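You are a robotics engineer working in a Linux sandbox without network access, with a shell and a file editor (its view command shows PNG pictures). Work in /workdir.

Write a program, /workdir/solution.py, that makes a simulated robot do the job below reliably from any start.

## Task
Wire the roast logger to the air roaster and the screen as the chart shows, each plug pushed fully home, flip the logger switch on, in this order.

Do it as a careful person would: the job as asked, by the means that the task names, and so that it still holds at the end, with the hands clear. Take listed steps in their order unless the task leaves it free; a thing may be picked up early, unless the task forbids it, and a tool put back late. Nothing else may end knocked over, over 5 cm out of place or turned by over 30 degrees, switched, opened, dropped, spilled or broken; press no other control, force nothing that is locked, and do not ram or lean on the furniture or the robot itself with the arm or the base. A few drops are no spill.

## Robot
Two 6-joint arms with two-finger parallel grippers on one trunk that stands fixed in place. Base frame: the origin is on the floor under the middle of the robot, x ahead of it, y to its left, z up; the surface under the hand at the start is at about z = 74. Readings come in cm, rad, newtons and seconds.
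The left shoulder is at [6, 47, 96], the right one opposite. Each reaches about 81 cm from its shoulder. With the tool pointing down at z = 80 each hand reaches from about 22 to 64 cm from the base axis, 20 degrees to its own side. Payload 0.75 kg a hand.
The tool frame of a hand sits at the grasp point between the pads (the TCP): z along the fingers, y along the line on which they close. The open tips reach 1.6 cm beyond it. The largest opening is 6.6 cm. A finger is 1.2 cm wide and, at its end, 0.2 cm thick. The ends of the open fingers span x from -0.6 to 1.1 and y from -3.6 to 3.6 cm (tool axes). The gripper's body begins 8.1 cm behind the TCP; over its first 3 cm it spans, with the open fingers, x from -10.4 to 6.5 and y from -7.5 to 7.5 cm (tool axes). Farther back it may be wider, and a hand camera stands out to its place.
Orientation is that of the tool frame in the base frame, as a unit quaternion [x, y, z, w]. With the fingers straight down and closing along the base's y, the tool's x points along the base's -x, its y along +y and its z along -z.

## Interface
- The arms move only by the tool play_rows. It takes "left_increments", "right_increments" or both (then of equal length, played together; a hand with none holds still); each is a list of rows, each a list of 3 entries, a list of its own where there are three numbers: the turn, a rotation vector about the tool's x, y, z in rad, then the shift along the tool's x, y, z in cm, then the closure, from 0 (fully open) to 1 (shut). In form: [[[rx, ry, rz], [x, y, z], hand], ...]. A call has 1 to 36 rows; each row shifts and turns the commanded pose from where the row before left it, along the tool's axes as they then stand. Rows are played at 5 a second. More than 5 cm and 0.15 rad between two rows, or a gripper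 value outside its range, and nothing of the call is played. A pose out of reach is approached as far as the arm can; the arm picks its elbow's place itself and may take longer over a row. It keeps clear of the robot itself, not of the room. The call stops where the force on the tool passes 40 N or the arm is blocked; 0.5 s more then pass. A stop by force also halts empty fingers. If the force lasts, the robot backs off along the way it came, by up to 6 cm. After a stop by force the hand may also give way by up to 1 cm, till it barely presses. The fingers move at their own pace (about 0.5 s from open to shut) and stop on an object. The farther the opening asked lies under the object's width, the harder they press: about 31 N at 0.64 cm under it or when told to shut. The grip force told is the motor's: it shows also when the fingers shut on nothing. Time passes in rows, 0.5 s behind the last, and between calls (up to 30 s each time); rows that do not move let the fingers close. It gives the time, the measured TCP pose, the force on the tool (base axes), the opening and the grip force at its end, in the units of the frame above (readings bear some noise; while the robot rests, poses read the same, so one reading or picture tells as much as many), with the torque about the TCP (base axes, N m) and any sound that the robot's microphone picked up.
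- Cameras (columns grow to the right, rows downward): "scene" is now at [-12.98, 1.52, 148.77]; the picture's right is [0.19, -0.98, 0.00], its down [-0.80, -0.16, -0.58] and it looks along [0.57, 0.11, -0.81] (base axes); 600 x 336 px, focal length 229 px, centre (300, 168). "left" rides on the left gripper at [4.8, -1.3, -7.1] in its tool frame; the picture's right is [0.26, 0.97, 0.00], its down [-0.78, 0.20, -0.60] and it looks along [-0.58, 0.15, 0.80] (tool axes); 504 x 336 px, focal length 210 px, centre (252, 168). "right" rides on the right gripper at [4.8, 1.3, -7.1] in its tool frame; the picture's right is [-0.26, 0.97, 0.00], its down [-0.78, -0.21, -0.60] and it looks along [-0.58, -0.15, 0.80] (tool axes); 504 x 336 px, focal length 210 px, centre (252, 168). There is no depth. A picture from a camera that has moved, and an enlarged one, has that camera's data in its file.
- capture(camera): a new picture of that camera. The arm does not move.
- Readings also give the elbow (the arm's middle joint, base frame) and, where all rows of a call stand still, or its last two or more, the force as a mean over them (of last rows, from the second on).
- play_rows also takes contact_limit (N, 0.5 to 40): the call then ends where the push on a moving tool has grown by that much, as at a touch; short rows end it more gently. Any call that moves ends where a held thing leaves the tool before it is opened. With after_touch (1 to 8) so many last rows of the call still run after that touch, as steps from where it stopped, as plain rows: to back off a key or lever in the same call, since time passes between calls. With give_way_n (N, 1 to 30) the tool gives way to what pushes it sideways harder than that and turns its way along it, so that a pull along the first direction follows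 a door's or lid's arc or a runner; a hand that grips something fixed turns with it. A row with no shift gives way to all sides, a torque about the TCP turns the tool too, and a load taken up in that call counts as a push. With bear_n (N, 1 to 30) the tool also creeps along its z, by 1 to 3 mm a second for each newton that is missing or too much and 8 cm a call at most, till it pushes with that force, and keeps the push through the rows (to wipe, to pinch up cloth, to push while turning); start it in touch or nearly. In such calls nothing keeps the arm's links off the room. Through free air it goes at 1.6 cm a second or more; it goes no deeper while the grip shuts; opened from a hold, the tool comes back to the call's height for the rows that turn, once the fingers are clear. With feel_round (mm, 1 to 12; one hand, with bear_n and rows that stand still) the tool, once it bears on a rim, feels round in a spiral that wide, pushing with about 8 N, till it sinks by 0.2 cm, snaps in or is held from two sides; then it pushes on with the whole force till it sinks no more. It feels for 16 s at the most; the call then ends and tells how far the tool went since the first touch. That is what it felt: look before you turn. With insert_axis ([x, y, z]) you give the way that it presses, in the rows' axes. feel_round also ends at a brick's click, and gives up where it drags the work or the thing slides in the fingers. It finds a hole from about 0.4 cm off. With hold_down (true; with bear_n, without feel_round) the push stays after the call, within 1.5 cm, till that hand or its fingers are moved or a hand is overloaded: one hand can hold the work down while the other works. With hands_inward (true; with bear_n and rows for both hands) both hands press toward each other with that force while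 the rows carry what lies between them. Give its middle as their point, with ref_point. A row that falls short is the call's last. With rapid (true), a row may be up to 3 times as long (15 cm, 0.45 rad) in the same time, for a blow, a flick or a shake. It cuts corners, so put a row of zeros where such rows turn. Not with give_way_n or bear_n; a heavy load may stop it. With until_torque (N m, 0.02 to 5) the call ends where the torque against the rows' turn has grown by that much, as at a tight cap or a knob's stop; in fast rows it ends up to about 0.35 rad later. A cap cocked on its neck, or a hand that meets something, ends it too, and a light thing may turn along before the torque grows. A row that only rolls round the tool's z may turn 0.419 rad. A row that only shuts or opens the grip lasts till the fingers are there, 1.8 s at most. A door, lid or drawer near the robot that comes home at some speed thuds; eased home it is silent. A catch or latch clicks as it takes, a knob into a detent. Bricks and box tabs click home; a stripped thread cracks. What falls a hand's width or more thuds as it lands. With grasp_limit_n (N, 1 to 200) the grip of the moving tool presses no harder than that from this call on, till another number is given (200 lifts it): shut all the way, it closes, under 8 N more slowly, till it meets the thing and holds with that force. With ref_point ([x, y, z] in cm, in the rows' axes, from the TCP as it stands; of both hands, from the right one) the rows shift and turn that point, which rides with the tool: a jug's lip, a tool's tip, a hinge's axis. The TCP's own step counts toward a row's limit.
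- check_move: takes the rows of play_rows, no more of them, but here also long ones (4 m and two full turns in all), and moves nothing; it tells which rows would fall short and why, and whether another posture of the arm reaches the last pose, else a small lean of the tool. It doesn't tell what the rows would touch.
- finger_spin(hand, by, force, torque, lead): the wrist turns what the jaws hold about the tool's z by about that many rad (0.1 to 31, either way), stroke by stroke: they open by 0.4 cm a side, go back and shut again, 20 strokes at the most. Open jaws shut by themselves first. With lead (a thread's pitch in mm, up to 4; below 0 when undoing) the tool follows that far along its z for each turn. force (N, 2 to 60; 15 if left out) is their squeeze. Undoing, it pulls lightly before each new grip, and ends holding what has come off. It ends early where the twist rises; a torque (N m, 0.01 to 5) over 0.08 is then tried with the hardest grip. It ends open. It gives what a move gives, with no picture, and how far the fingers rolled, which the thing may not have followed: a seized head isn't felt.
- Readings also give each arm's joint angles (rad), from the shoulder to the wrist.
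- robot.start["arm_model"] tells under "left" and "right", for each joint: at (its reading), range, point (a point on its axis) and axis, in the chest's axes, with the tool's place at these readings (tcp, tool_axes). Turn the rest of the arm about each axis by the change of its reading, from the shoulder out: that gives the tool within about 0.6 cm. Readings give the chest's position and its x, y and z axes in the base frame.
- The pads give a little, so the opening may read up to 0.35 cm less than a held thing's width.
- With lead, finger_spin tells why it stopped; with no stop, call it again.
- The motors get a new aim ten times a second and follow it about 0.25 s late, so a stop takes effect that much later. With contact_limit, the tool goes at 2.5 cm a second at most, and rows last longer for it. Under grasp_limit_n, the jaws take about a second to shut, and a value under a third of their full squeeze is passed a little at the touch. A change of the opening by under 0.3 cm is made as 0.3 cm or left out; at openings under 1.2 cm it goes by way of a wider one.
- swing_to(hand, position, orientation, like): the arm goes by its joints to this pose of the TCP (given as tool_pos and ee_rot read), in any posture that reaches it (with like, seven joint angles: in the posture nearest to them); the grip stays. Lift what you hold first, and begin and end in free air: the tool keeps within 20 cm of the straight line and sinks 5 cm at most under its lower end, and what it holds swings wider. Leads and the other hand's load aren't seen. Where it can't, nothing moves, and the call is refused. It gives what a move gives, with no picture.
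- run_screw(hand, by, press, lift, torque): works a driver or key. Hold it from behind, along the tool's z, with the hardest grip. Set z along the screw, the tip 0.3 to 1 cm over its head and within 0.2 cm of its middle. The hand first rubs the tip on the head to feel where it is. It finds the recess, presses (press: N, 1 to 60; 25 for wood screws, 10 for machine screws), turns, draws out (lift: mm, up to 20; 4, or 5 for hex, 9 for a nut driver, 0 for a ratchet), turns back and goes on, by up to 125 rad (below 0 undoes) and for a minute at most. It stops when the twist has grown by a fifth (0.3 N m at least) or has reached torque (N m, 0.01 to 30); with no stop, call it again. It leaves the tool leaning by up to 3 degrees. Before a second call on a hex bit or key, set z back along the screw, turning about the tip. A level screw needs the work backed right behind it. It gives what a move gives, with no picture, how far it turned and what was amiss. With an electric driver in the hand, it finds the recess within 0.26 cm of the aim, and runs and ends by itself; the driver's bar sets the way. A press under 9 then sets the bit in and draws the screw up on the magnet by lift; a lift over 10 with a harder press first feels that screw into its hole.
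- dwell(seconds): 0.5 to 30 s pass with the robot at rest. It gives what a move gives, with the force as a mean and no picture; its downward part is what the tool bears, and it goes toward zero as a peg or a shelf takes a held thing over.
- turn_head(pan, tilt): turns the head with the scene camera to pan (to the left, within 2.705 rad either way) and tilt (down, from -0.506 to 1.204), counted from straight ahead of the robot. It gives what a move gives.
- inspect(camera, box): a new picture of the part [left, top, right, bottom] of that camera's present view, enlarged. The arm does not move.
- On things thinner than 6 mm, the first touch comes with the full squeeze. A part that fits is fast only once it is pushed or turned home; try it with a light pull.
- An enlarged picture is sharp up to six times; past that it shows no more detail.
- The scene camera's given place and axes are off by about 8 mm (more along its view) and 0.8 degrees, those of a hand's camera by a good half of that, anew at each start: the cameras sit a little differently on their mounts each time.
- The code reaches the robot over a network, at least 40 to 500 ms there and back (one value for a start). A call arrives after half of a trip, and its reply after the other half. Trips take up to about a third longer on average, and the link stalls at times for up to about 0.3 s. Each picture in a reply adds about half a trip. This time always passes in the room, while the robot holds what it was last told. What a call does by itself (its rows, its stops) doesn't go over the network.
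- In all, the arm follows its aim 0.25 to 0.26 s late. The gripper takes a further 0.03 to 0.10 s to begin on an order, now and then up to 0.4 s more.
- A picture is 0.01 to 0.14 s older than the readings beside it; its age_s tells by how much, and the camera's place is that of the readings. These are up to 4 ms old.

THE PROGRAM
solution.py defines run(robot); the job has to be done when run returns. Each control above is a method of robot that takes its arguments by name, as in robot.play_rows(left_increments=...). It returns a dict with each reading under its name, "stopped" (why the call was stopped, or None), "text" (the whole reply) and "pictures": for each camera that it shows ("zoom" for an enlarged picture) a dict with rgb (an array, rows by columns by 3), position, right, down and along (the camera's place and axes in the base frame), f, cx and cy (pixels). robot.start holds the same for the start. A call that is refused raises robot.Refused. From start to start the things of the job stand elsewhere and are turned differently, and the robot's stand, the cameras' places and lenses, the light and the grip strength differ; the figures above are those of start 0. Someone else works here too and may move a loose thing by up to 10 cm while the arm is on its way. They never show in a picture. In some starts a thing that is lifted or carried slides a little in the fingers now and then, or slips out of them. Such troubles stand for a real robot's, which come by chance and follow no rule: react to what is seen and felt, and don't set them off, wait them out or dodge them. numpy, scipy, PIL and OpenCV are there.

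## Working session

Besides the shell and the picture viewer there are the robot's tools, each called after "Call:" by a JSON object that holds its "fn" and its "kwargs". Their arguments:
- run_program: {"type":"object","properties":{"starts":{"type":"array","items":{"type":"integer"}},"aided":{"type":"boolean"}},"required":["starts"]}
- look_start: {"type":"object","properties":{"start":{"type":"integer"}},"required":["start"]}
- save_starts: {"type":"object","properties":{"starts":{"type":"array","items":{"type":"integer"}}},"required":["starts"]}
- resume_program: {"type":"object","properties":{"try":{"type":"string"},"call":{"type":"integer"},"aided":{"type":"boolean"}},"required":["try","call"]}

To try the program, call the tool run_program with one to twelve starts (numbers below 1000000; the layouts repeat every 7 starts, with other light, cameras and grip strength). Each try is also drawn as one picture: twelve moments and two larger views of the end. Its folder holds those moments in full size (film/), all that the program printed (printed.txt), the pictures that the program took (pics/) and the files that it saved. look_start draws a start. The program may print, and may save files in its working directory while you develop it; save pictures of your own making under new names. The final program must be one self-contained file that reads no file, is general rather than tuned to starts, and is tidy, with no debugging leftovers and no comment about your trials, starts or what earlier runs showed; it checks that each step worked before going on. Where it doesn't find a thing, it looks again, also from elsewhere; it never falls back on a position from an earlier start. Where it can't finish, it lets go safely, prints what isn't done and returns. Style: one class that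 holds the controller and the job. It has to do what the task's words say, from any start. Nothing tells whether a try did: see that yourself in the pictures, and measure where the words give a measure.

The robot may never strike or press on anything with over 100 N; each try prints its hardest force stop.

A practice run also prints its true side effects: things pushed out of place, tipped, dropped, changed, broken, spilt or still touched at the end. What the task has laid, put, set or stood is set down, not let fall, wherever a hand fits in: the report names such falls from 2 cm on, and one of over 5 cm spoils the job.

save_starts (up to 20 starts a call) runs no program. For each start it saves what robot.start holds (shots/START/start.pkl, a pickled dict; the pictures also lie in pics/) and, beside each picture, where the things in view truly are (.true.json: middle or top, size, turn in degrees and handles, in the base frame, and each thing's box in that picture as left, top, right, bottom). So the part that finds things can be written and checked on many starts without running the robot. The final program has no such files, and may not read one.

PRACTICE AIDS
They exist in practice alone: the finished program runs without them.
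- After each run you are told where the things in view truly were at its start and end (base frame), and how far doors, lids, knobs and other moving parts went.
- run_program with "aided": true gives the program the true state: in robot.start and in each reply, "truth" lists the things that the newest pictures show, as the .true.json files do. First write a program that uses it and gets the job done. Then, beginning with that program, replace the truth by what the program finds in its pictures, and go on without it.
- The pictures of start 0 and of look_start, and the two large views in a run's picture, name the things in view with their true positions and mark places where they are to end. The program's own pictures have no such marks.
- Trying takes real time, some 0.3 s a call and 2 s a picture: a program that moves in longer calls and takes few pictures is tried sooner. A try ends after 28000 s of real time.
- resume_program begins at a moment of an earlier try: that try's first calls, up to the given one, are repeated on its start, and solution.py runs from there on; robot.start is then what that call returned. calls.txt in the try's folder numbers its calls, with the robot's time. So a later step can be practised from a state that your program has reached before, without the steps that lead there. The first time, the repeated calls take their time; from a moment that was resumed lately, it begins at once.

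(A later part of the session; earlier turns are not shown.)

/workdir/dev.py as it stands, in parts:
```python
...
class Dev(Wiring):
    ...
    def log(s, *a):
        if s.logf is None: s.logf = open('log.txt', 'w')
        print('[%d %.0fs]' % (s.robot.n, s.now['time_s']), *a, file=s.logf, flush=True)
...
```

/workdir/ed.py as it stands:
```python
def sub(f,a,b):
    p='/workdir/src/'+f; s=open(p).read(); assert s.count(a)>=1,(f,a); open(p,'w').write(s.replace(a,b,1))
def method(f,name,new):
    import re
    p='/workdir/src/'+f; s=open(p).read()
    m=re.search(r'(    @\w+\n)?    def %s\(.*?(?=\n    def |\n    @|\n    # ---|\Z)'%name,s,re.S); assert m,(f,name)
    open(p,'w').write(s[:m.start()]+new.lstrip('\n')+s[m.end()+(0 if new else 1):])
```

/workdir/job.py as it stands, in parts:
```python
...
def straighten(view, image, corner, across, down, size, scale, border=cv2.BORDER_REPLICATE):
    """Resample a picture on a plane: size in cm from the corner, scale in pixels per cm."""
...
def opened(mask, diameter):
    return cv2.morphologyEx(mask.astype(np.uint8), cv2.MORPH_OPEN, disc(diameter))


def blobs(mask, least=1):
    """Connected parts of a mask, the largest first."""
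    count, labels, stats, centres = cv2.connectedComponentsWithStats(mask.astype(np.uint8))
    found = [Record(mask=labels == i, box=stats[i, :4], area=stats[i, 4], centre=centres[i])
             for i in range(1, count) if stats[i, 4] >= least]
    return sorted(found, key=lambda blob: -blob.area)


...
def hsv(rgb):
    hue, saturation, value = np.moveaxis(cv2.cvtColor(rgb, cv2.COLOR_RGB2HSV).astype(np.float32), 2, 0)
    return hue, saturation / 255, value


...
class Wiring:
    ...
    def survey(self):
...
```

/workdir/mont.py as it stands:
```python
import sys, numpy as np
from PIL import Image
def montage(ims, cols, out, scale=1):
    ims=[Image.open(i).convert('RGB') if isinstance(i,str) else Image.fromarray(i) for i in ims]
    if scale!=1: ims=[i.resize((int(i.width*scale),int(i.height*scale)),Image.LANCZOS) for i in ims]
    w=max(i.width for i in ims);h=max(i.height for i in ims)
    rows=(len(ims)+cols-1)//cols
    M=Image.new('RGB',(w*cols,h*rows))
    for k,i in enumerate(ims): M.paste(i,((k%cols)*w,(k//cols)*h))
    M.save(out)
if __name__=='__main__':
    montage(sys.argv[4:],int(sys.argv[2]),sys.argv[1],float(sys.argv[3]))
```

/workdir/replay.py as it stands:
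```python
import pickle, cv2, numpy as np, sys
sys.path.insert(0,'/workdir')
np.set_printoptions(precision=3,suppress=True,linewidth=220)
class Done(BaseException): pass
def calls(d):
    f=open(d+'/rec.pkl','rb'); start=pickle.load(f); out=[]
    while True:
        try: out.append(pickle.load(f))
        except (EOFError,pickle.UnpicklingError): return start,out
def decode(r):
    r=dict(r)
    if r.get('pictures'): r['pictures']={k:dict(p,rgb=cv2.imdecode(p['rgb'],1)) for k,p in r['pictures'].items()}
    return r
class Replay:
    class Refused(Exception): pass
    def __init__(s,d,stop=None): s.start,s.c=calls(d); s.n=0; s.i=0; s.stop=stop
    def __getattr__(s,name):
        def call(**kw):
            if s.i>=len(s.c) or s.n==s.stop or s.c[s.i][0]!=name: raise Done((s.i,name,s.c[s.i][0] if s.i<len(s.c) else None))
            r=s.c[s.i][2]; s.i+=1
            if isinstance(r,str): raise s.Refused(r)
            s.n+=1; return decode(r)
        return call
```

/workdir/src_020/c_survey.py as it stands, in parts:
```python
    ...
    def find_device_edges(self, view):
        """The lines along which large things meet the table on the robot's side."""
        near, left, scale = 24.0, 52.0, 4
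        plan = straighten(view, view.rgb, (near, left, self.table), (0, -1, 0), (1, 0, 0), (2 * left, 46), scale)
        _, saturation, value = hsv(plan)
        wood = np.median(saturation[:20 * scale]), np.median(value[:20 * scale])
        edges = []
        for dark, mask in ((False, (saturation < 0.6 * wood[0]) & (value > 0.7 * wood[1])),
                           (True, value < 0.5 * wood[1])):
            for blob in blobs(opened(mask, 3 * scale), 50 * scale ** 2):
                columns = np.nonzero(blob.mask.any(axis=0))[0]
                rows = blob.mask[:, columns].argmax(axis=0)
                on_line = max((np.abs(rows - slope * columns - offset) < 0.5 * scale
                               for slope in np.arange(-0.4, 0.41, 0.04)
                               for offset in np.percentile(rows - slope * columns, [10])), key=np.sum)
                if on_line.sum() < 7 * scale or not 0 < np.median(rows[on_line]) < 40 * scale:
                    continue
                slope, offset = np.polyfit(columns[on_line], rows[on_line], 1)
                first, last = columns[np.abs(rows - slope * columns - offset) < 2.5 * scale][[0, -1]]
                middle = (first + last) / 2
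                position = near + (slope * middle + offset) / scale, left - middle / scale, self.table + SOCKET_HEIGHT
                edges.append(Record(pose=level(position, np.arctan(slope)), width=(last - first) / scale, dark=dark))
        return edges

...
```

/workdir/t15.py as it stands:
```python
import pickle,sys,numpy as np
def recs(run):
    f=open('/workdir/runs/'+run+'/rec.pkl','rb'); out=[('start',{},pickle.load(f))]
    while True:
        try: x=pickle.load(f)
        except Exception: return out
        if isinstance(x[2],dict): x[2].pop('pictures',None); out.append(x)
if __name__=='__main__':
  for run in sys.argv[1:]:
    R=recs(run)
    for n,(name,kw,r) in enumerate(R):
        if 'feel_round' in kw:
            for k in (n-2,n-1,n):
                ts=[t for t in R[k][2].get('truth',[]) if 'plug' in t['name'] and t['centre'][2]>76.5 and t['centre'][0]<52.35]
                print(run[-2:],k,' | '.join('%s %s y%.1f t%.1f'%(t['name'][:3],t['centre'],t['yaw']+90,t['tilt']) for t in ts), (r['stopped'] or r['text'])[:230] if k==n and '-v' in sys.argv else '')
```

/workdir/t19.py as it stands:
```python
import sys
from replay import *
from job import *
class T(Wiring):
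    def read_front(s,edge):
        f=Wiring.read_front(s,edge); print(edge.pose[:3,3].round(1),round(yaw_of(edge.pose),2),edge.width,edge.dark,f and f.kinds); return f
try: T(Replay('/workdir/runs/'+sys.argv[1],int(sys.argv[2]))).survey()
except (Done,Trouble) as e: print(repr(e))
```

View /workdir/v/a.png

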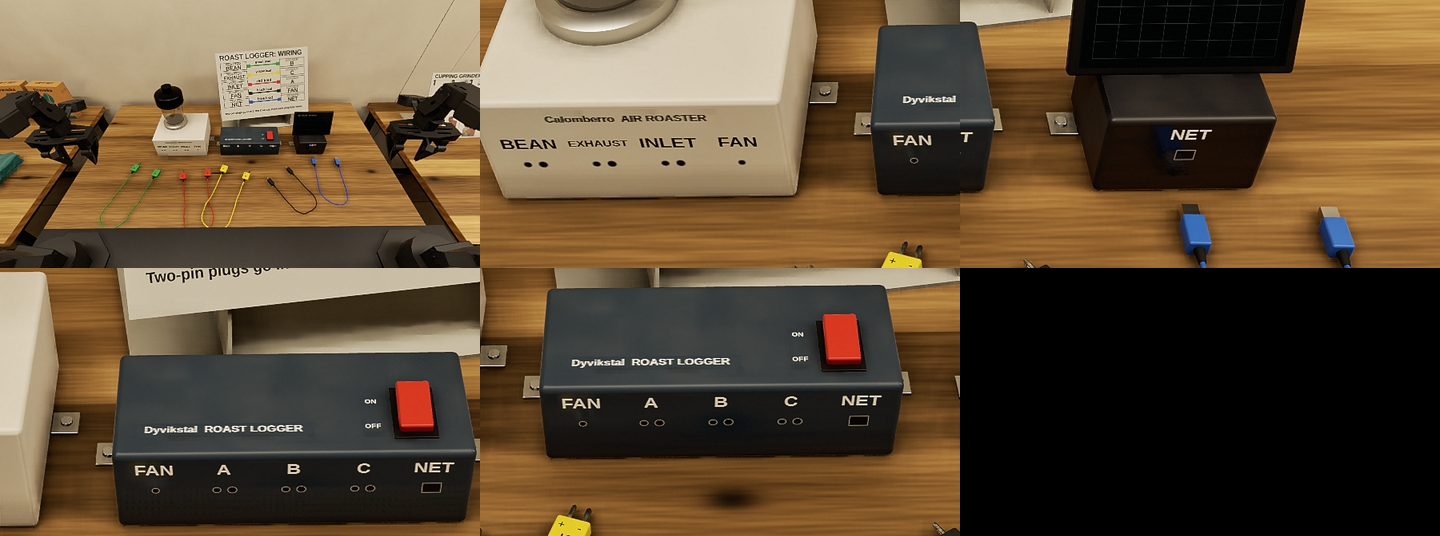

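```bash
cd /workdir && cat > t20.py <<'E'
import sys,glob
from replay import *
from job import *
from mont import montage
ims=[]
class T(Wiring):
    def find_device_edges(s,view):
        near, left, scale = 24.0, 52.0, 4
        plan = straighten(view, view.rgb, (near, left, s.table), (0, -1, 0), (1, 0, 0), (2 * left, 46), scale)
        _, sat, val = hsv(plan); wood = np.median(sat[:80]), np.median(val[:80])
        print(run,np.round(wood,2),'front sat/wood',(sat[124:130,64:150:12].mean(0)/wood[0]).round(2),'val',(val[124:130,64:150:12].mean(0)/wood[1]).round(2))
        m=(sat < 0.6 * wood[0]) & (val > 0.7 * wood[1])
        ims.extend([plan,np.dstack([np.uint8(m)*255]*3)]); raise Done()
for run in ('022_start19','022_start15','022_start17','022_start18','020_start14','020_start16'):
    try: T(Replay('/workdir/runs/'+run,6)).survey()
    except (Done,Trouble) as e: pass
montage(ims[:4],2,'v/a.png',1.5)
E
python3 t20.py; cat t1.py | head -40; ls shots
```

```text
022_start19 [  0.66 151.  ] front sat/wood [0.45 0.46 0.46 0.46 0.52 0.48 0.46 0.48] val [1.18 1.16 1.14 1.15 1.04 1.15 1.17 1.08]
022_start15 [  0.64 167.  ] front sat/wood [0.59 0.51 0.51 0.51 0.52 0.52 0.52 0.51] val [1.04 1.08 1.07 1.07 1.08 1.07 1.06 1.12]
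022_start17 [  0.65 155.  ] front sat/wood [0.53 0.52 0.52 0.52 0.53 0.53 0.54 0.53] val [1.05 1.06 1.05 1.05 1.04 1.04 1.03 1.04]
022_start18 [  0.58 191.  ] front sat/wood [0.67 0.67 0.68 0.67 0.7  0.7  0.72 1.12] val [0.95 0.92 0.92 0.92 0.92 0.91 0.91 0.79]
020_start14 [  0.59 195.  ] front sat/wood [1.15 1.16 1.28 1.03 1.14 1.14 1.16 1.16] val [0.86 0.8  0.75 0.76 0.84 0.84 0.81 0.85]
020_start16 [  0.6 171. ] front sat/wood [1.03 1.03 1.02 1.02 1.03 1.02 1.01 1.06] val [0.79 0.77 0.77 0.76 0.74 0.77 0.72 0.85]
import pickle, numpy as np, cv2, replay, job, time
from job import *
from mont import montage
ims=[]
for d in ('runs/011_start16','runs/011_start0'):
    w=Wiring(replay.Replay(d)); w.survey(); vs,b=pickle.load(open(d+'/views.pkl','rb'))
    truth=[t for t in w.robot.start['truth'] if t['name'].endswith('plug')]
    def err(p):
        c=place(p.pose,(-1.45,0,0)); t=min((t for t in truth if t['name'].startswith(p.colour)),key=lambda t:np.linalg.norm(t['centre']-c))
        return '%s(%.2f %.2f|%.1f %.1f %.0f)'%(p.colour[:3],p.score-p.share,p.share,*(c-t['centre'])[:2],np.degrees(wrap(yaw_of(p.pose)-np.radians(t['yaw']+90))))
    for i,(a,t,v) in enumerate(vs):
        v=Record(**v); v.hidden=np.zeros(v.rgb.shape[:2],np.uint8)
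        if a=='tile':
            if i not in (0,2,4): continue
            t0=time.time(); ps=[p for col in LEADS for p in w.find_plugs(v,col,(40,38-19*i),(30,44))]
            print(i,round(time.time()-t0,1),' '.join(map(err,ps)))
            im=v.rgb.copy()
            for p in ps:
                q=np.round(project(v,place(p.pose,[(-1.5,0,0),(2,0,0)]))).astype(int); cv2.arrowedLine(im,tuple(q[0]),tuple(q[1]),(255,0,255),1)
            ims.append(im)
        else:
            for side in (-1, 1): paint_hull(v.hidden, project(v, finger_hull(side, v.opening), w.camera_in_tool(v.name)))
            ps=w.find_plugs(v,t['name'].split()[0],t['centre'],(14,14))
            print(' '.join(map(err,ps)) or 'NONE %d'%i,end='; ')
    print()
montage(ims,3,'v/a.png',1)
0
1
10
11
12
13
2
3
4
5
6
7
8
9
```

View /workdir/v/a.png

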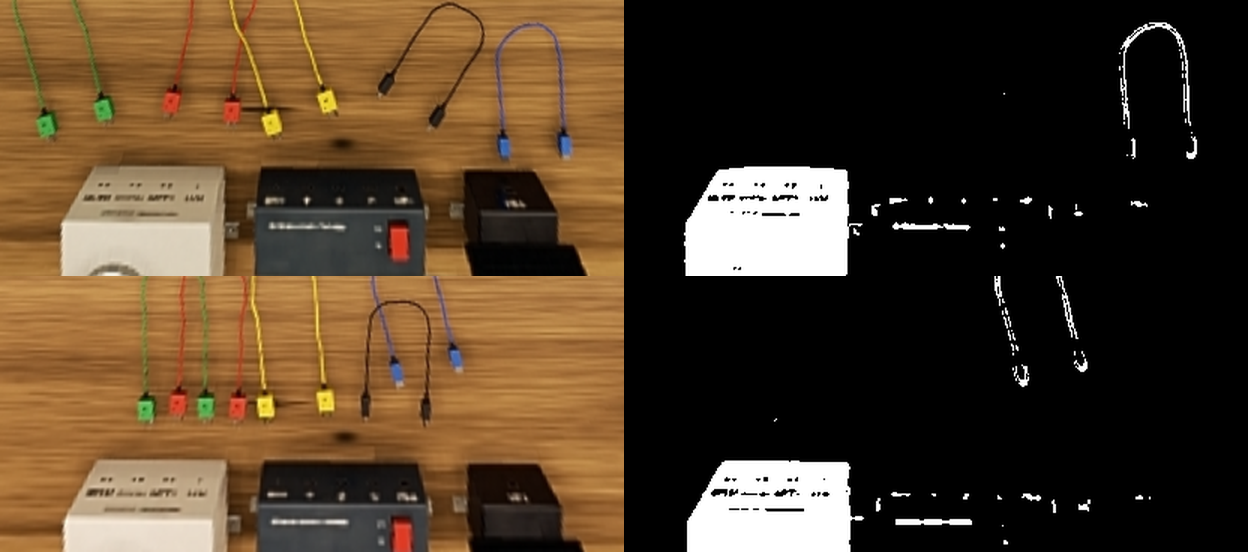

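```bash
cd /workdir && python3 - <<'E'
from ed import *
sub('c_survey.py','for blob in blobs(opened(mask, 3 * scale), 50 * scale ** 2):','for blob in blobs(opened(~opened(~mask, 1.2 * scale).astype(bool), 3 * scale), 50 * scale ** 2):')
E
./build.sh x_cls.py x_job.py; python3 t19.py 022_start19 8; cat > rg.sh <<'E'
#!/bin/bash
# usage: rg.sh run from to colour3
awk -v a=$2 -v b=$3 '{n=substr($1,2)+0} n>=a && n<=b' /workdir/runs/$1/log.txt | grep -vE '\] (register|survey|inspect|hover)' | sed -E "s/truth (.*\| )?($4 [^|]*\| $4 [^|]*).*/truth \2/" | cut -c1-${5:-200}
E
chmod +x rg.sh; ./rg.sh 022_start17 107 118 bla; ./rg.sh 022_start17 132 165 red; python3 t9.py 022_start17 148-153;  ./rg.sh 022_start15 179 212 gre; python3 t15.py 022_start17 022_start15 | grep -E '^(17 1[456][0-9]|15 19[678])'
```

```text
[51.8 26.2 78.2] 0.0 23.0 False ['pair', 'pair', 'pair', 'jack']
[51.9 -4.1 78.2] 0.01 26.75 True None
[ 52.5 -31.8  78.2] 0.04 13.0 True None
Done((7, 'turn_head', 'inspect'))
[107 189s] move colour=black p=[47.71  -9.224 74.864] yaw=-0.405 to=18.978 hand=left ease=0.01 lean=0.659 roll=0.0
[107 189s]   truth bla 46.4,-8.6,74.7 y-24 t90 | bla 42.4,-17.8,74.7 y-24 t90 
[113 205s] near share=0.979 p=[47.952 -9.347 74.859] r=[-0.417 -0.014 -0.001]
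[115 208s] miss d=[ 0.007 -0.133 -0.029]
[116 210s] shut width=1.28
[117 212s] lifted f=[ 4.2 -7.5 -5.4] width=1.28
[118 212s] hold share=0.32 merit=0.877 along=0.093 across=0.044 r=[ 0.001 -0.021 -0.005] slid=False
[118 212s] trouble what=the black plug sits askew in the fingers
[118 212s]   truth bla 43.7,-6.5,79.5 y-23 t90 | bla 42.4,-17.8,74.7 y-24 t90 
[132 230s] move colour=red p=[50.11  13.263 74.805] yaw=0.082 to=1.441 hand=left ease=0.158 lean=0.659 roll=0.0
[132 230s]   truth red 52.5,24.0,78.2 y0 t90 | red 48.6,13.1,74.6 y4 t90 
[138 246s] near share=0.953 p=[50.057 13.203 74.809] r=[ 0.068 -0.015 -0.002]
[140 249s] miss d=[ 0.023 -0.193 -0.003]
[141 251s] shut width=2.38
[142 253s] lifted f=[ 4.8 -5.8 -5.3] width=2.38
[143 253s] hold share=0.919 merit=1.827 along=0.153 across=0.015 r=[-0.005  0.01  -0.007] slid=False
[145 256s] hold share=1.0 merit=1.902 along=-0.024 across=0.024 r=[ 0.004 -0.004  0.003] slid=False
[145 256s] line tip=[-3.599  0.416  0.056] r=[ 0.007 -0.003  0.006]
[147 259s] hold share=0.971 merit=1.878 along=-0.057 across=0.022 r=[0.004 0.001 0.005] slid=False
[147 259s] line tip=[-2.332 -0.255 -0.043] r=[-0.001 -0.004 -0.   ]
[149 261s] hold share=0.943 merit=1.847 along=-0.119 across=0.015 r=[0.005 0.009 0.007] slid=False
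[149 261s] line tip=[-1.147 -0.07   0.039] r=[-0.001 -0.004 -0.003]
[151 270s] felt p=[-1.173 -0.094 -0.6  ] why=): the force on the tool passed its limit 
[152 270s] hold share=0.976 merit=1.852 along=-0.331 across=0.258 r=[-0.011 -0.164  0.017] slid=True
[152 270s] gap p=[-1.376 -0.111 -0.224] r=[ 0.03  -0.113  0.008] sure=True
[154 274s] hold share=0.955 merit=1.832 along=0.095 across=0.017 r=[ 0.003 -0.022 -0.005] slid=False
[156 276s] hold share=1.0 merit=1.893 along=-0.044 across=0.004 r=[0.    0.006 0.001] slid=False
[156 276s] line tip=[-3.551  0.083  0.257] r=[-0.003 -0.006 -0.   ]
[158 279s] hold share=0.976 merit=1.867 along=-0.066 across=0.005 r=[0.004 0.012 0.003] slid=False
[158 279s] line tip=[-2.46  -0.268  0.101] r=[-0.001  0.002 -0.004]
[160 281s] hold share=1.0 merit=1.886 along=-0.057 across=0.006 r=[0.005 0.011 0.002] slid=False
[160 281s] line tip=[-1.181 -0.084  0.044] r=[-0.001  0.002 -0.002]
[162 287s] felt p=[-1.208 -0.072 -0.513] why=): the force on the tool passed its limit 
[163 287s] hold share=0.978 merit=1.835 along=-0.285 across=0.147 r=[ 0.001 -0.124  0.01 ] slid=True
[163 287s] gap p=[-1.371 -0.077 -0.237] r=[ 0.042 -0.084  0.01 ] sure=True
[165 291s] hold share=0.938 merit=1.83 along=0.103 across=0.015 r=[-0.004 -0.026 -0.005] slid=False
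[165 291s] trouble what=the red plug sits askew in the fingers
[165 291s]   truth red 52.5,24.0,78.2 y0 t90 | red 42.3,1.7,80.2 y0 t95 
148 261.1 l None [48.98  0.7  79.75] F [-7.7 10.2  3.1] T [-0.05 -0.06 -0.02] 2.38 32.6  
150 263.2 l None [49.62  0.79 79.77] F [-7.  10.8  1.9] T [-0.07 -0.04 -0.01] 2.38 33.0  
151 270.4 l 8 [50.55  0.67 79.23] F [-0.2 -0.8  0.7] T [-0.04 -0.12  0.01] 2.39 32.7  stopped in row 10 (left hand): the force on the tool passed its limit at 40 N (the readings are from after the stop); the commanded pose is now the measured one
153 273.8 l None [41.71  0.84 81.43] F [  6.9 -11.   -4.8] T [-0.03  0.08 -0.11] 2.39 33.1  
[179 307s] move colour=green p=[36.659 -1.756 74.393] yaw=-0.78 to=-3.837 hand=right ease=0.107 lean=0.419 roll=0.0
[179 307s]   truth gre 52.5,34.0,78.2 y0 t90 | gre 35.2,-0.5,74.7 y-44 t88 
[185 319s] near share=0.97 p=[36.592 -1.764 74.437] r=[-0.784  0.021  0.004]
[187 322s] miss d=[ 0.088  0.035 -0.006]
[188 324s] shut width=2.37
[189 326s] lifted f=[ 5.2 14.  -3.2] width=2.37
[190 326s] hold share=1.0 merit=1.575 along=-0.05 across=0.015 r=[0.003 0.002 0.005] slid=False
[192 329s] hold share=1.0 merit=1.525 along=-0.024 across=0.018 r=[-0.005 -0.003 -0.004] slid=False
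[192 329s] line tip=[-3.479  0.133  0.328] r=[ 0.009 -0.003 -0.004]
[194 332s] hold share=0.976 merit=1.488 along=-0.023 across=0.019 r=[-0.003 -0.011 -0.001] slid=False
[194 332s] line tip=[-2.361  0.175 -0.064] r=[-0.    -0.003  0.001]
[196 334s] hold share=1.0 merit=1.244 along=-0.025 across=0.013 r=[-0.003  0.001 -0.004] slid=False
[196 334s] line tip=[-1.218  0.054  0.102] r=[0.    0.005 0.004]
[198 348s] felt p=[-0.927 -0.007 -0.53 ] why=d): the force on the tool passed its limit
[199 348s] hold share=0.939 merit=1.244 along=-0.352 across=0.247 r=[ 0.02  -0.198 -0.02 ] slid=True
[199 348s] gap p=[-1.072 -0.028 -0.107] r=[-0.013 -0.141  0.015] sure=True
[200 355s] pushed force=10 heard= p=[-1.082 -0.064 -0.133] f=[-11.1  -0.1   1.3] why=
[200 355s]   truth gre 52.5,34.0,78.2 y0 t90 | gre 51.5,-3.6,77.8 y1 t98 
[201 361s] pushed force=16 heard= p=[-1.053 -0.074 -0.134] f=[-26.5  -9.4   1.6] why=
[201 361s]   truth gre 52.5,34.0,78.2 y0 t90 | gre 51.5,-3.6,77.8 y2 t98 
[202 361s] STOP stopped in row 20 (right hand): the arm was blocked; the commanded pose is now the measured one
[202 366s] pushed force=20 heard= p=[-1.069 -0.056 -0.15 ] f=[7.6 8.7 2.9] why=d): the arm was blocked; the commanded pos
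[202 366s]   truth gre 52.5,34.0,78.2 y0 t90 | gre 51.5,-3.6,77.8 y2 t99 
[203 366s] STOP stopped in row 15 (right hand): the arm was blocked; the commanded pose is now the measured one
[203 370s] pushed force=23 heard= p=[-1.061 -0.069 -0.161] f=[6.7 7.4 3. ] why=d): the arm was blocked; the commanded pos
[203 370s]   truth gre 52.5,34.0,78.2 y0 t90 | gre 51.5,-3.6,77.8 y2 t99 
[204 370s] STOP stopped in row 15 (right hand): the arm was blocked; the commanded pose is now the measured one
[204 373s] pushed force=26 heard= p=[-1.059 -0.086 -0.169] f=[6.6 7.9 2.8] why=d): the arm was blocked; the commanded pos
[204 373s]   truth gre 52.5,34.0,78.2 y0 t90 | gre 51.5,-3.6,77.8 y3 t100 
[205 373s] STOP stopped in row 28 (right hand): the arm was blocked; the commanded pose is now the measured one
[205 379s] pushed force=20 heard= p=[-1.04  -0.088 -0.169] f=[5.9 7.2 3.6] why=d): the arm was blocked; the commanded pos
[205 379s]   truth gre 52.5,34.0,78.2 y0 t90 | gre 51.5,-3.6,77.7 y3 t100 
[206 381s] pushed force=0 heard= p=[-1.051 -0.098 -0.169] f=[3.1 6.3 2.2] why=
[206 381s]   truth gre 52.5,34.0,78.2 y0 t90 | gre 51.5,-3.6,77.7 y3 t100 
[207 381s] hold share=0.958 merit=1.491 along=-0.053 across=0.014 r=[0.009 0.003 0.01 ] slid=False
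[207 381s] gap p=[-1.049 -0.067 -0.15 ] r=[-0.026 -0.162  0.032] sure=True
[212 388s] shut width=0.0
[212 388s] trouble what=the fingers did not close on the green plug alone
[212 388s]   truth gre 52.5,34.0,78.2 y0 t90 | gre 51.1,-3.9,74.6 y-38 t90 
17 149 red [49.8, 1.4, 78.3] y0.0 t90.0 
17 150 red [50.4, 1.5, 78.3] y0.0 t89.0 
17 151 red [51.2, 1.4, 77.8] y1.0 t97.0 
17 160 red [49.8, 1.4, 78.4] y0.0 t89.0 
17 161 red [50.4, 1.5, 78.2] y0.0 t89.0 
17 162 red [51.1, 1.3, 77.9] y1.0 t95.0 
15 196 gre [49.8, -3.5, 78.3] y0.0 t90.0 
15 197 gre [50.4, -3.5, 78.0] y0.0 t90.0 
15 198 gre [51.5, -3.5, 77.8] y1.0 t98.0 
```

```bash
cd /workdir && ls && wc -l src/*.py && cat src/a_head.py
```

```text
__pycache__
base.py
build.sh
dev.py
dims.pkl
dims.py
ed.py
facestudy.py
facestudy2.py
finger.py
job.py
job_020.py
kin.py
lg.sh
mkstate.py
mont.py
pics
replay.py
rg.sh
runs
shots
solution.py
src
src_017
src_020
start0
state.py
stiff.pkl
stiff14.pkl
study.pkl
study3.py
study4.py
t1.py
t10.py
t10b.py
t11.py
t12.py
t13.py
t14.py
t15.py
t16.py
t17.py
t18.py
t19.py
t2.py
t20.py
t3.py
t4.py
t5.py
t6.py
t7.py
t8.py
t9.py
v
vis.py
vw.py
w16.pkl
w20_14.pkl
w20_16.pkl
x_a.py
x_cls.py
x_ins.py
x_job.py
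x_plugs.py
x_survey.py
  390 src/a_head.py
  246 src/b_arm.py
  410 src/c_survey.py
  169 src/d_plugs.py
  155 src/e_take.py
  149 src/f_insert.py
   43 src/g_switch.py
  126 src/h_job.py
    3 src/y_note.py
 1691 total
"""Wire the roast logger to the roaster and the screen as the chart shows, then switch it on.

Lengths are in cm and angles in rad. A pose is a 4x4 matrix. The frames of a device's front and of
a plug both have x along the way the plug goes in, y to the left and z up.
"""
from functools import cache
from itertools import product
from types import SimpleNamespace as Record

import cv2
import numpy as np
from scipy import ndimage
from scipy.optimize import linear_sum_assignment
from scipy.spatial.transform import Rotation
from scipy.stats import theilslopes

HANDS = ("left", "right")
SIDE = {"left": 1.0, "right": -1.0}
JOINTS = [0, 1, 3, 4, 5, 6]
TABLE_Z = 74.0
STIFFNESS = np.array([7800, 21000, 24000, 4300, 8000, 3000])  # of the joints, in N cm per rad
FULL_OPENING = 6.6
LEAN = np.radians(24)
FINGERTIP = (0.256, 0.0, 1.6)  # the middle of the fingers' ends, in the tool frame

# The equipment: sockets stand in a row, each under its label.
SOCKET_HEIGHT = 4.2
CASE_HEIGHT = 10.2
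ROCKER_HEIGHT = 9.1
SOCKET_PITCH = 5.0
LABEL_RISE = 2.2
HOLES = {"pair": [(0.56, 0.27), (-0.56, 0.31)], "jack": [(0.0, 0.25)], "net": [(0.0, None)]}
LEADS = {"green": "pair", "yellow": "pair", "red": "pair", "black": "jack", "blue": "net"}
# A plug's frame lies in the middle of its body's front. Behind the body comes a black sleeve.
PLUGS = {"pair": Record(body=(3.2, 2.5, 1.3), nose=(1.5, 1.55, 0.45), gloss=[0.05]),
         "jack": Record(body=(3.0, 1.4, 1.4), nose=(1.4, 0.35, 0.35), gloss=[0.28, 0.05]),
         "net": Record(body=(2.8, 1.6, 1.4), nose=(1.3, 1.2, 0.85), gloss=[0.05])}
ROUNDING = 0.2
CORD_LENGTH = 45.0
SLEEVE = Record(length=1.25, wide=0.415, narrow=0.265)
HUES = {"red": 3, "yellow": 27, "green": 60, "blue": 108}
FRONT_SCALE = 40  # pixels per cm in straightened pictures of a front


class Trouble(Exception):
    """A step did not work."""


# ---------------------------------------------------------------------------------- geometry

def pose(position=(0, 0, 0), turn=(0, 0, 0)):
    """Pose from a position and a rotation vector."""
    matrix = np.eye(4)
    matrix[:3, :3] = cv2.Rodrigues(np.array(turn, float))[0]
    matrix[:3, 3] = position
    return matrix


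def level(position, yaw=0.0):
    return pose(position, (0, 0, yaw))


def inverse(matrix):
    return np.linalg.inv(matrix)


def place(matrix, points):
    return np.asarray(points, float) @ matrix[:3, :3].T + matrix[:3, 3]


def turn_of(matrix):
    return Rotation.from_matrix(matrix[:3, :3]).as_rotvec()


def yaw_of(matrix):
    return np.arctan2(matrix[1, 0], matrix[0, 0])


def wrap(angle):
    return (angle + np.pi) % (2 * np.pi) - np.pi


def shifted(matrix, shift):
    return pose(shift) @ matrix


def pointing(position, yaw=0.0, lean=0.0):
    """Tool pose with the fingers down, leaning forward by lean in the direction yaw."""
    return level(position, yaw) @ pose(turn=(0, np.pi - lean, 0))


def fuse(mean, cov, residual, active=None, rounds=4):
    """Robust iterated Kalman update; residual(x) is in units of its own standard deviation."""
    x = mean.copy()
    for k in range(rounds):
        r = residual(x)
        slope = np.zeros((len(r), len(x)))
        for i in range(len(x)) if active is None else active:
            probe = x.copy()
            probe[i] += 1e-5
            slope[:, i] = (residual(probe) - r) / 1e-5
        spread = 1 + (r / 2) ** 2 if k else np.ones(len(r))
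        gain = np.linalg.solve(slope @ cov @ slope.T + np.diag(spread), slope @ cov).T
        x = mean + gain @ (slope @ (x - mean) - r)
    after = cov - gain @ slope @ cov
    return x, (after + after.T) / 2


# ---------------------------------------------------------------------------------- pictures

def project(view, points, camera=None):
    """Pixel coordinates of points; pixel centres lie at whole numbers."""
    camera = view.camera if camera is None else camera
    local = (np.asarray(points, float) - camera[:3, 3]) @ camera[:3, :3]
    return local[..., :2] / np.maximum(local[..., 2:], 0.3) * view.f + view.centre


def on_plane(view, pixel, plane):
    """Where a pixel's ray meets the z = 0 plane of a pose."""
    camera = inverse(plane) @ view.camera
    ray = camera[:3, :3] @ np.append((np.asarray(pixel) - view.centre) / view.f, 1)
    return place(plane, camera[:3, 3] - ray * camera[2, 3] / ray[2])


def straighten(view, image, corner, across, down, size, scale, border=cv2.BORDER_REPLICATE):
    """Resample a picture on a plane: size in cm from the corner, scale in pixels per cm."""
    across, down = np.asarray(across) / scale, np.asarray(down) / scale
    first = np.asarray(corner) + (across + down) / 2 - view.camera[:3, 3]
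    lens = np.array([[view.f, 0, view.centre[0]], [0, view.f, view.centre[1]], [0, 0, 1]])
    warp = lens @ view.camera[:3, :3].T @ np.column_stack([across, down, first])
    shape = int(round(size[0] * scale)), int(round(size[1] * scale))
    return cv2.warpPerspective(image, warp, shape, borderMode=border,
                               flags=cv2.INTER_LINEAR | cv2.WARP_INVERSE_MAP)


def front_picture(view, image, front, left, top, size, scale=FRONT_SCALE):
    """A device's front as seen square on, from the corner (left, top) of its own frame."""
    return straighten(view, image, place(front, (0, left, top)), -front[:3, 1], -front[:3, 2], size, scale)


def blur(image, sigma):
    return cv2.GaussianBlur(image.astype(np.float32), (0, 0), sigma)


def disc(diameter):
    size = int(diameter) // 2 * 2 + 1
    return cv2.getStructuringElement(cv2.MORPH_ELLIPSE, (size, size))


def opened(mask, diameter):
    return cv2.morphologyEx(mask.astype(np.uint8), cv2.MORPH_OPEN, disc(diameter))


def blobs(mask, least=1):
    """Connected parts of a mask, the largest first."""
    count, labels, stats, centres = cv2.connectedComponentsWithStats(mask.astype(np.uint8))
    found = [Record(mask=labels == i, box=stats[i, :4], area=stats[i, 4], centre=centres[i])
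             for i in range(1, count) if stats[i, 4] >= least]
    return sorted(found, key=lambda blob: -blob.area)


def peak(scores):
    """Column, row and height of the highest score, to a fraction of a pixel."""
    row, column = np.unravel_index(scores.argmax(), scores.shape)
    if not (0 < column < scores.shape[1] - 1 and 0 < row < scores.shape[0] - 1):
        return column, row, -1.0
    (a, b, c), (d, _, e) = scores[row, column - 1:column + 2], scores[row - 1:row + 2, column]
    return column + (a - c) / (2 * (a - 2 * b + c) - 1e-9), row + (d - e) / (2 * (d - 2 * b + e) - 1e-9), b


def similarity(image, template):
    return cv2.matchTemplate(image.astype(np.float32), template.astype(np.float32), cv2.TM_CCOEFF_NORMED)


def whiteness(rgb):
    return rgb.min(axis=2).astype(np.float32)


def hsv(rgb):
    hue, saturation, value = np.moveaxis(cv2.cvtColor(rgb, cv2.COLOR_RGB2HSV).astype(np.float32), 2, 0)
    return hue, saturation / 255, value


def colour_masks(rgb):
    """For each lead's colour, a mask of the pixels that show it; what may be a shadow counts as half black."""
    hue, saturation, value = hsv(rgb)
    wooden = (np.abs(hue - 17) < 7) & (saturation > 0.3) & (value > 0.6 * np.percentile(value, 80))
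    wood_hue, wood_value = (np.median(channel[wooden]) if wooden.any() else 0 for channel in (hue, value))
    masks = {"black": np.maximum(0.7 * (value < 0.4 * wood_value), (value < 0.7 * wood_value) & (saturation < 0.42))}
    for colour, width, least in (("red", 6, 0.5), ("yellow", 6, 0.5), ("green", 20, 0.3), ("blue", 14, 0.35)):
        masks[colour] = (np.abs((hue - HUES[colour] + 90) % 180 - 90) <= width) & (saturation > least) & (value > 70)
    masks["yellow"] &= hue >= wood_hue + 3.5
    return masks


def other_cords(view, colour):
    """Mask of the coloured cords and plugs that may hide a plug of this colour."""
    return np.any([opened(mask, 2) for shade, mask in view.masks.items() if shade not in (colour, "black")], axis=0)


def socket_template(holes, dark, size, scale):
    """Drawing of some holes, given as (offset to the left, radius); on a dark front they have a rim."""
    width, height = int(size[0] * scale), int(size[1] * scale)
    across, down = np.meshgrid((np.arange(4 * width) - 2 * width + 0.5) / (4 * scale),
                               (np.arange(4 * height) - 2 * height + 0.5) / (4 * scale))
    outside = np.min([np.hypot(across + left, down) - radius if radius else
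                      np.maximum(np.abs(across) - 0.64, np.abs(down) - 0.475) for left, radius in holes], axis=0)
    drawing = np.select([outside < 0, outside < 0.06], [0.0, 1.0], 0.15 if dark else 1.0)
    return cv2.resize(drawing.astype(np.float32), (width, height), interpolation=cv2.INTER_AREA)


def word_shape(ink):
    """A word cut out and scaled to a common size, with its ratio of width to height."""
    mask = ink > 0.5 * np.percentile(ink, 99.5)
    rows, columns = np.nonzero(mask.any(axis=1))[0], np.nonzero(mask.any(axis=0))[0]
    cut = ink[rows[0]:rows[-1] + 1, columns[0]:columns[-1] + 1]
    picture = blur(cv2.resize(cut, (96, 24), interpolation=cv2.INTER_AREA), 1.0)
    return Record(picture=picture, ratio=cut.shape[1] / cut.shape[0])


def word_likeness(a, b):
    return float(similarity(a.picture, b.picture)[0, 0]) - 0.5 * abs(np.log(a.ratio / b.ratio))


def find_edges(image, points, normals, reach, least):
    """For each point, the step up in the image along its normal: the pixel, and whether there is one."""
    steps = np.arange(-reach - 2, reach + 2.01, 0.25)
    path = points[:, None] + steps[None, :, None] * normals[:, None]
    profile = ndimage.map_coordinates(image, [path[..., 1], path[..., 0]], order=1, mode="nearest")
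    rise = 4 * ndimage.gaussian_filter1d(profile, 4, axis=1, order=1, mode="nearest")
    best = (rise * np.exp(-0.5 * (steps / reach) ** 2)).argmax(axis=1)
    inside = ((points > 2) & (points < np.array(image.shape[::-1]) - 3)).all(axis=1)
    return points + steps[best, None] * normals, inside & (rise[np.arange(len(best)), best] > least)


def centre_edges(rgb, points, normals):
    """Move points that lie near edges to where the colour is half way from one side's to the other's."""
    steps = np.arange(-2.5, 2.51, 0.25)
    for _ in range(2):
        path = (points[:, None] + steps[None, :, None] * normals[:, None]).astype(np.float32)
        profile = cv2.remap(rgb.astype(np.float32), path[..., 0], path[..., 1], cv2.INTER_LINEAR)
        change = profile[:, -4:].mean(axis=1) - profile[:, :4].mean(axis=1)
        rise = np.clip(np.einsum("nkc,nc->nk", np.gradient(profile, axis=1), change), 0, None) ** 2 + 1e-6
        points = points + np.clip(rise @ steps / rise.sum(axis=1), -1, 1)[:, None] * normals
    return points


def finger_outline(side, opening):
    """Corners of a finger's outline in the tool frame: front edge, tip, rear edge."""
    corners = np.array([[-1.171, 0.222, -1.4], [-0.235, 0, 1.6], [0.748, 0, 1.6],
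                        [0.748, 0.154, 1.6], [1.174, 0.954, -0.4]])
    return (corners + (0, opening / 2, 0)) * (1, side, 1)


def finger_hull(side, opening):
    """Points in the tool frame that span a finger."""
    corners = [(x, y, 1.6) for x in (-0.235, 0.748) for y in (0, 0.154)]
    corners += [(x, y, -5.4) for x in (-2.42, 2.24) for y in (0.5, 3.0)]
    return (np.array(corners) + (0, opening / 2, 0)) * (1, side, 1)


def gripper_hull():
    """Points in the tool frame that span the half open fingers, their rail, the bracket and the camera."""
    rest = [(x, side * y, z) for side in (-1, 1)
            for x, y, z in ((-2.5, 7.5, -8.1), (3.0, 7.5, -8.1), (-10.4, 2.0, -10.6), (6.5, 3.5, -7.1))]
    return np.vstack([finger_hull(-1, 3.5), finger_hull(1, 3.5), rest])


def paint_hull(mask, pixels, value=1):
    corners = cv2.convexHull(np.clip(pixels, -3000, 3000).astype(np.float32))
    cv2.fillConvexPoly(mask, np.round(corners * 16).astype(np.int32), value, shift=4)


def covers(corners, pixels):
    """Which pixels lie within the hull of some corners."""
    hull = cv2.convexHull(corners.astype(np.float32))
    return np.array([cv2.pointPolygonTest(hull, (float(u), float(v)), False) >= 0 for u, v in pixels])


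def tint(rgb, colour):
    """A picture in which a plug of this colour is higher than the wood, by about 0.4."""
    red, green, blue = np.moveaxis(blur(rgb, 0.6), 2, 0)
    if colour == "black":
        return -0.5 * np.log(np.maximum(2 * red - blue, 0) + 50)
    more, less, whole = {"green": (green, red, green + red), "blue": (blue, red, blue + red),
                         "red": (red, green, green + red), "yellow": (green, blue, red)}[colour]
    return (more - less) / (whole + 20)


def box_corners(first, size):
    """Corners of a box that lies round the x axis, from first on."""
    return np.array(list(product((0, 1), (-0.5, 0.5), (-0.5, 0.5)))) * size + (first, 0, 0)


def cone_points(first, last, first_radius, last_radius):
    turns = np.linspace(0, 2 * np.pi, 12, endpoint=False)
    return np.array([(x, radius * np.cos(turn), radius * np.sin(turn))
                     for x, radius in ((first, first_radius), (last, last_radius)) for turn in turns])


def plug_parts(shape):
    """Points that span a plug's body, its sleeve and the beginning of its cord."""
    rear = -shape.body[0]
    return (box_corners(rear, shape.body), cone_points(rear, rear - SLEEVE.length, SLEEVE.wide, SLEEVE.narrow),
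            cone_points(rear, rear - 4, SLEEVE.wide + 0.08, 0.5))


def grazing(eye, point, along, radius, gloss):
    """The two normals at which a round edge ends in the sight of an eye; a glossy one ends earlier,
    where it begins to mirror what lies behind it."""
    sight = (eye - point) - along * ((eye - point) @ along)
    distance = np.linalg.norm(sight)
    facing = min(1.0, (radius + gloss * np.linalg.norm(eye - point)) / distance)
    return [(facing * sight + side * np.sqrt(1 - facing ** 2) * np.cross(along, sight)) / distance for side in (-1, 1)]


def plug_outline(shape, eye, gloss):
    """Points on the outline of a plug as seen from an eye, each with its edge's direction, its normal
    and whether it lies on the sleeve."""
    samples = []
    middle, inner = np.array([-shape.body[0] / 2, 0, 0]), np.array(shape.body) / 2 - ROUNDING
    for signs in product((-1, 0, 1), repeat=3):
        if signs.count(0) == 1:
            along, centre = np.eye(3)[signs.index(0)], middle + inner * signs
            for normal in grazing(eye, centre, along, ROUNDING, gloss):
                if (normal * signs >= 0).all():
                    half = inner @ along
                    samples += [(centre + t * along + ROUNDING * normal, along, normal, (0, 0, 0))
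                                for t in np.linspace(-half, half, int(12 * half))]
    for t in np.linspace(0.15, 0.85, 5):
        along, centre = np.eye(3)[0], np.array([-shape.body[0] - t * SLEEVE.length, 0, 0])
        radius = SLEEVE.wide + t * (SLEEVE.narrow - SLEEVE.wide)
        samples += [(centre + radius * normal, along, normal, (1, 1, 1)) for normal in grazing(eye, centre, along, radius, 0)]
    points, along, normals, sleeve = np.array(samples).transpose(1, 0, 2)
    return points, along, normals, sleeve[:, 0] > 0


def cover(view, colour, plug):
    """How well a plug's outline encloses the pixels of its colour: 1 if they fill it and none spill over."""
    shape = PLUGS[LEADS[colour]]
    body, _, cord = plug_parts(shape)
    zones = np.zeros_like(view.hidden)
    for zone, part in enumerate((box_corners(-shape.body[0] - 0.3, np.add(shape.body, 0.6)), body, cord), 1):
        paint_hull(zones, project(view, place(plug, part)), zone)
    zones[view.hidden > 0] = 0
    around, within = (view.masks[colour][zones == zone] for zone in (1, 2))
    return within.sum() / (within.size + 1) - around.sum() / (around.size + 1)


def shape_of(thing):
    return PLUGS[LEADS[thing.colour]]


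def middle_of(plug):
    return place(plug.pose, (-shape_of(plug).body[0] / 2, 0, 0))


def apart(plug, other):
    return np.linalg.norm(middle_of(plug) - middle_of(other))


def alike(plug, other):
    """Whether two sightings show one plug in one pose."""
    return plug.colour == other.colour and apart(plug, other) < 2 and plug.pose[:3, 0] @ other.pose[:3, 0] > 0.85


def grip_on(plug, lean, turn=0.0):
    """The tool's pose in the frame of a plug that it holds by the sides, its fingertips just off the table."""
    length, _, height = shape_of(plug).body
    return pointing((0.3 * np.cos(turn) - length / 2, 0, 0.35 - height / 2), turn, lean) @ inverse(pose(FINGERTIP))


def cord_between(first, second):
    """Points in plan along a slack cord and the plugs at its ends."""
    fronts, tails = (np.array([place(end, (x, 0, 0))[:2] for end in (first, second)]) for x in (0, -4.3))
    span = np.linalg.norm(tails[0] - tails[1])
    slack = 0.14 * np.sqrt(max(0.0, CORD_LENGTH ** 2 - span ** 2))
    bends = tails + slack * (tails - fronts) + 0.27 * span / CORD_LENGTH * (tails[::-1] - tails)
    t = np.linspace(0, 1, 40)[:, None]
    cord = (1 - t) ** 3 * tails[0] + 3 * t * (1 - t) * ((1 - t) * bends[0] + t * bends[1]) + t ** 3 * tails[1]
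    return np.vstack([(fronts[0] + tails[0]) / 2, cord, (fronts[1] + tails[1]) / 2])


def distinct(plugs):
    """The best of each group of sightings of one plug, in the order of their scores."""
    kept = []
    for plug in sorted(plugs, key=lambda plug: -plug.score):
        if all(apart(plug, other) > 1.3 for other in kept):
            kept.append(plug)
    return kept
```

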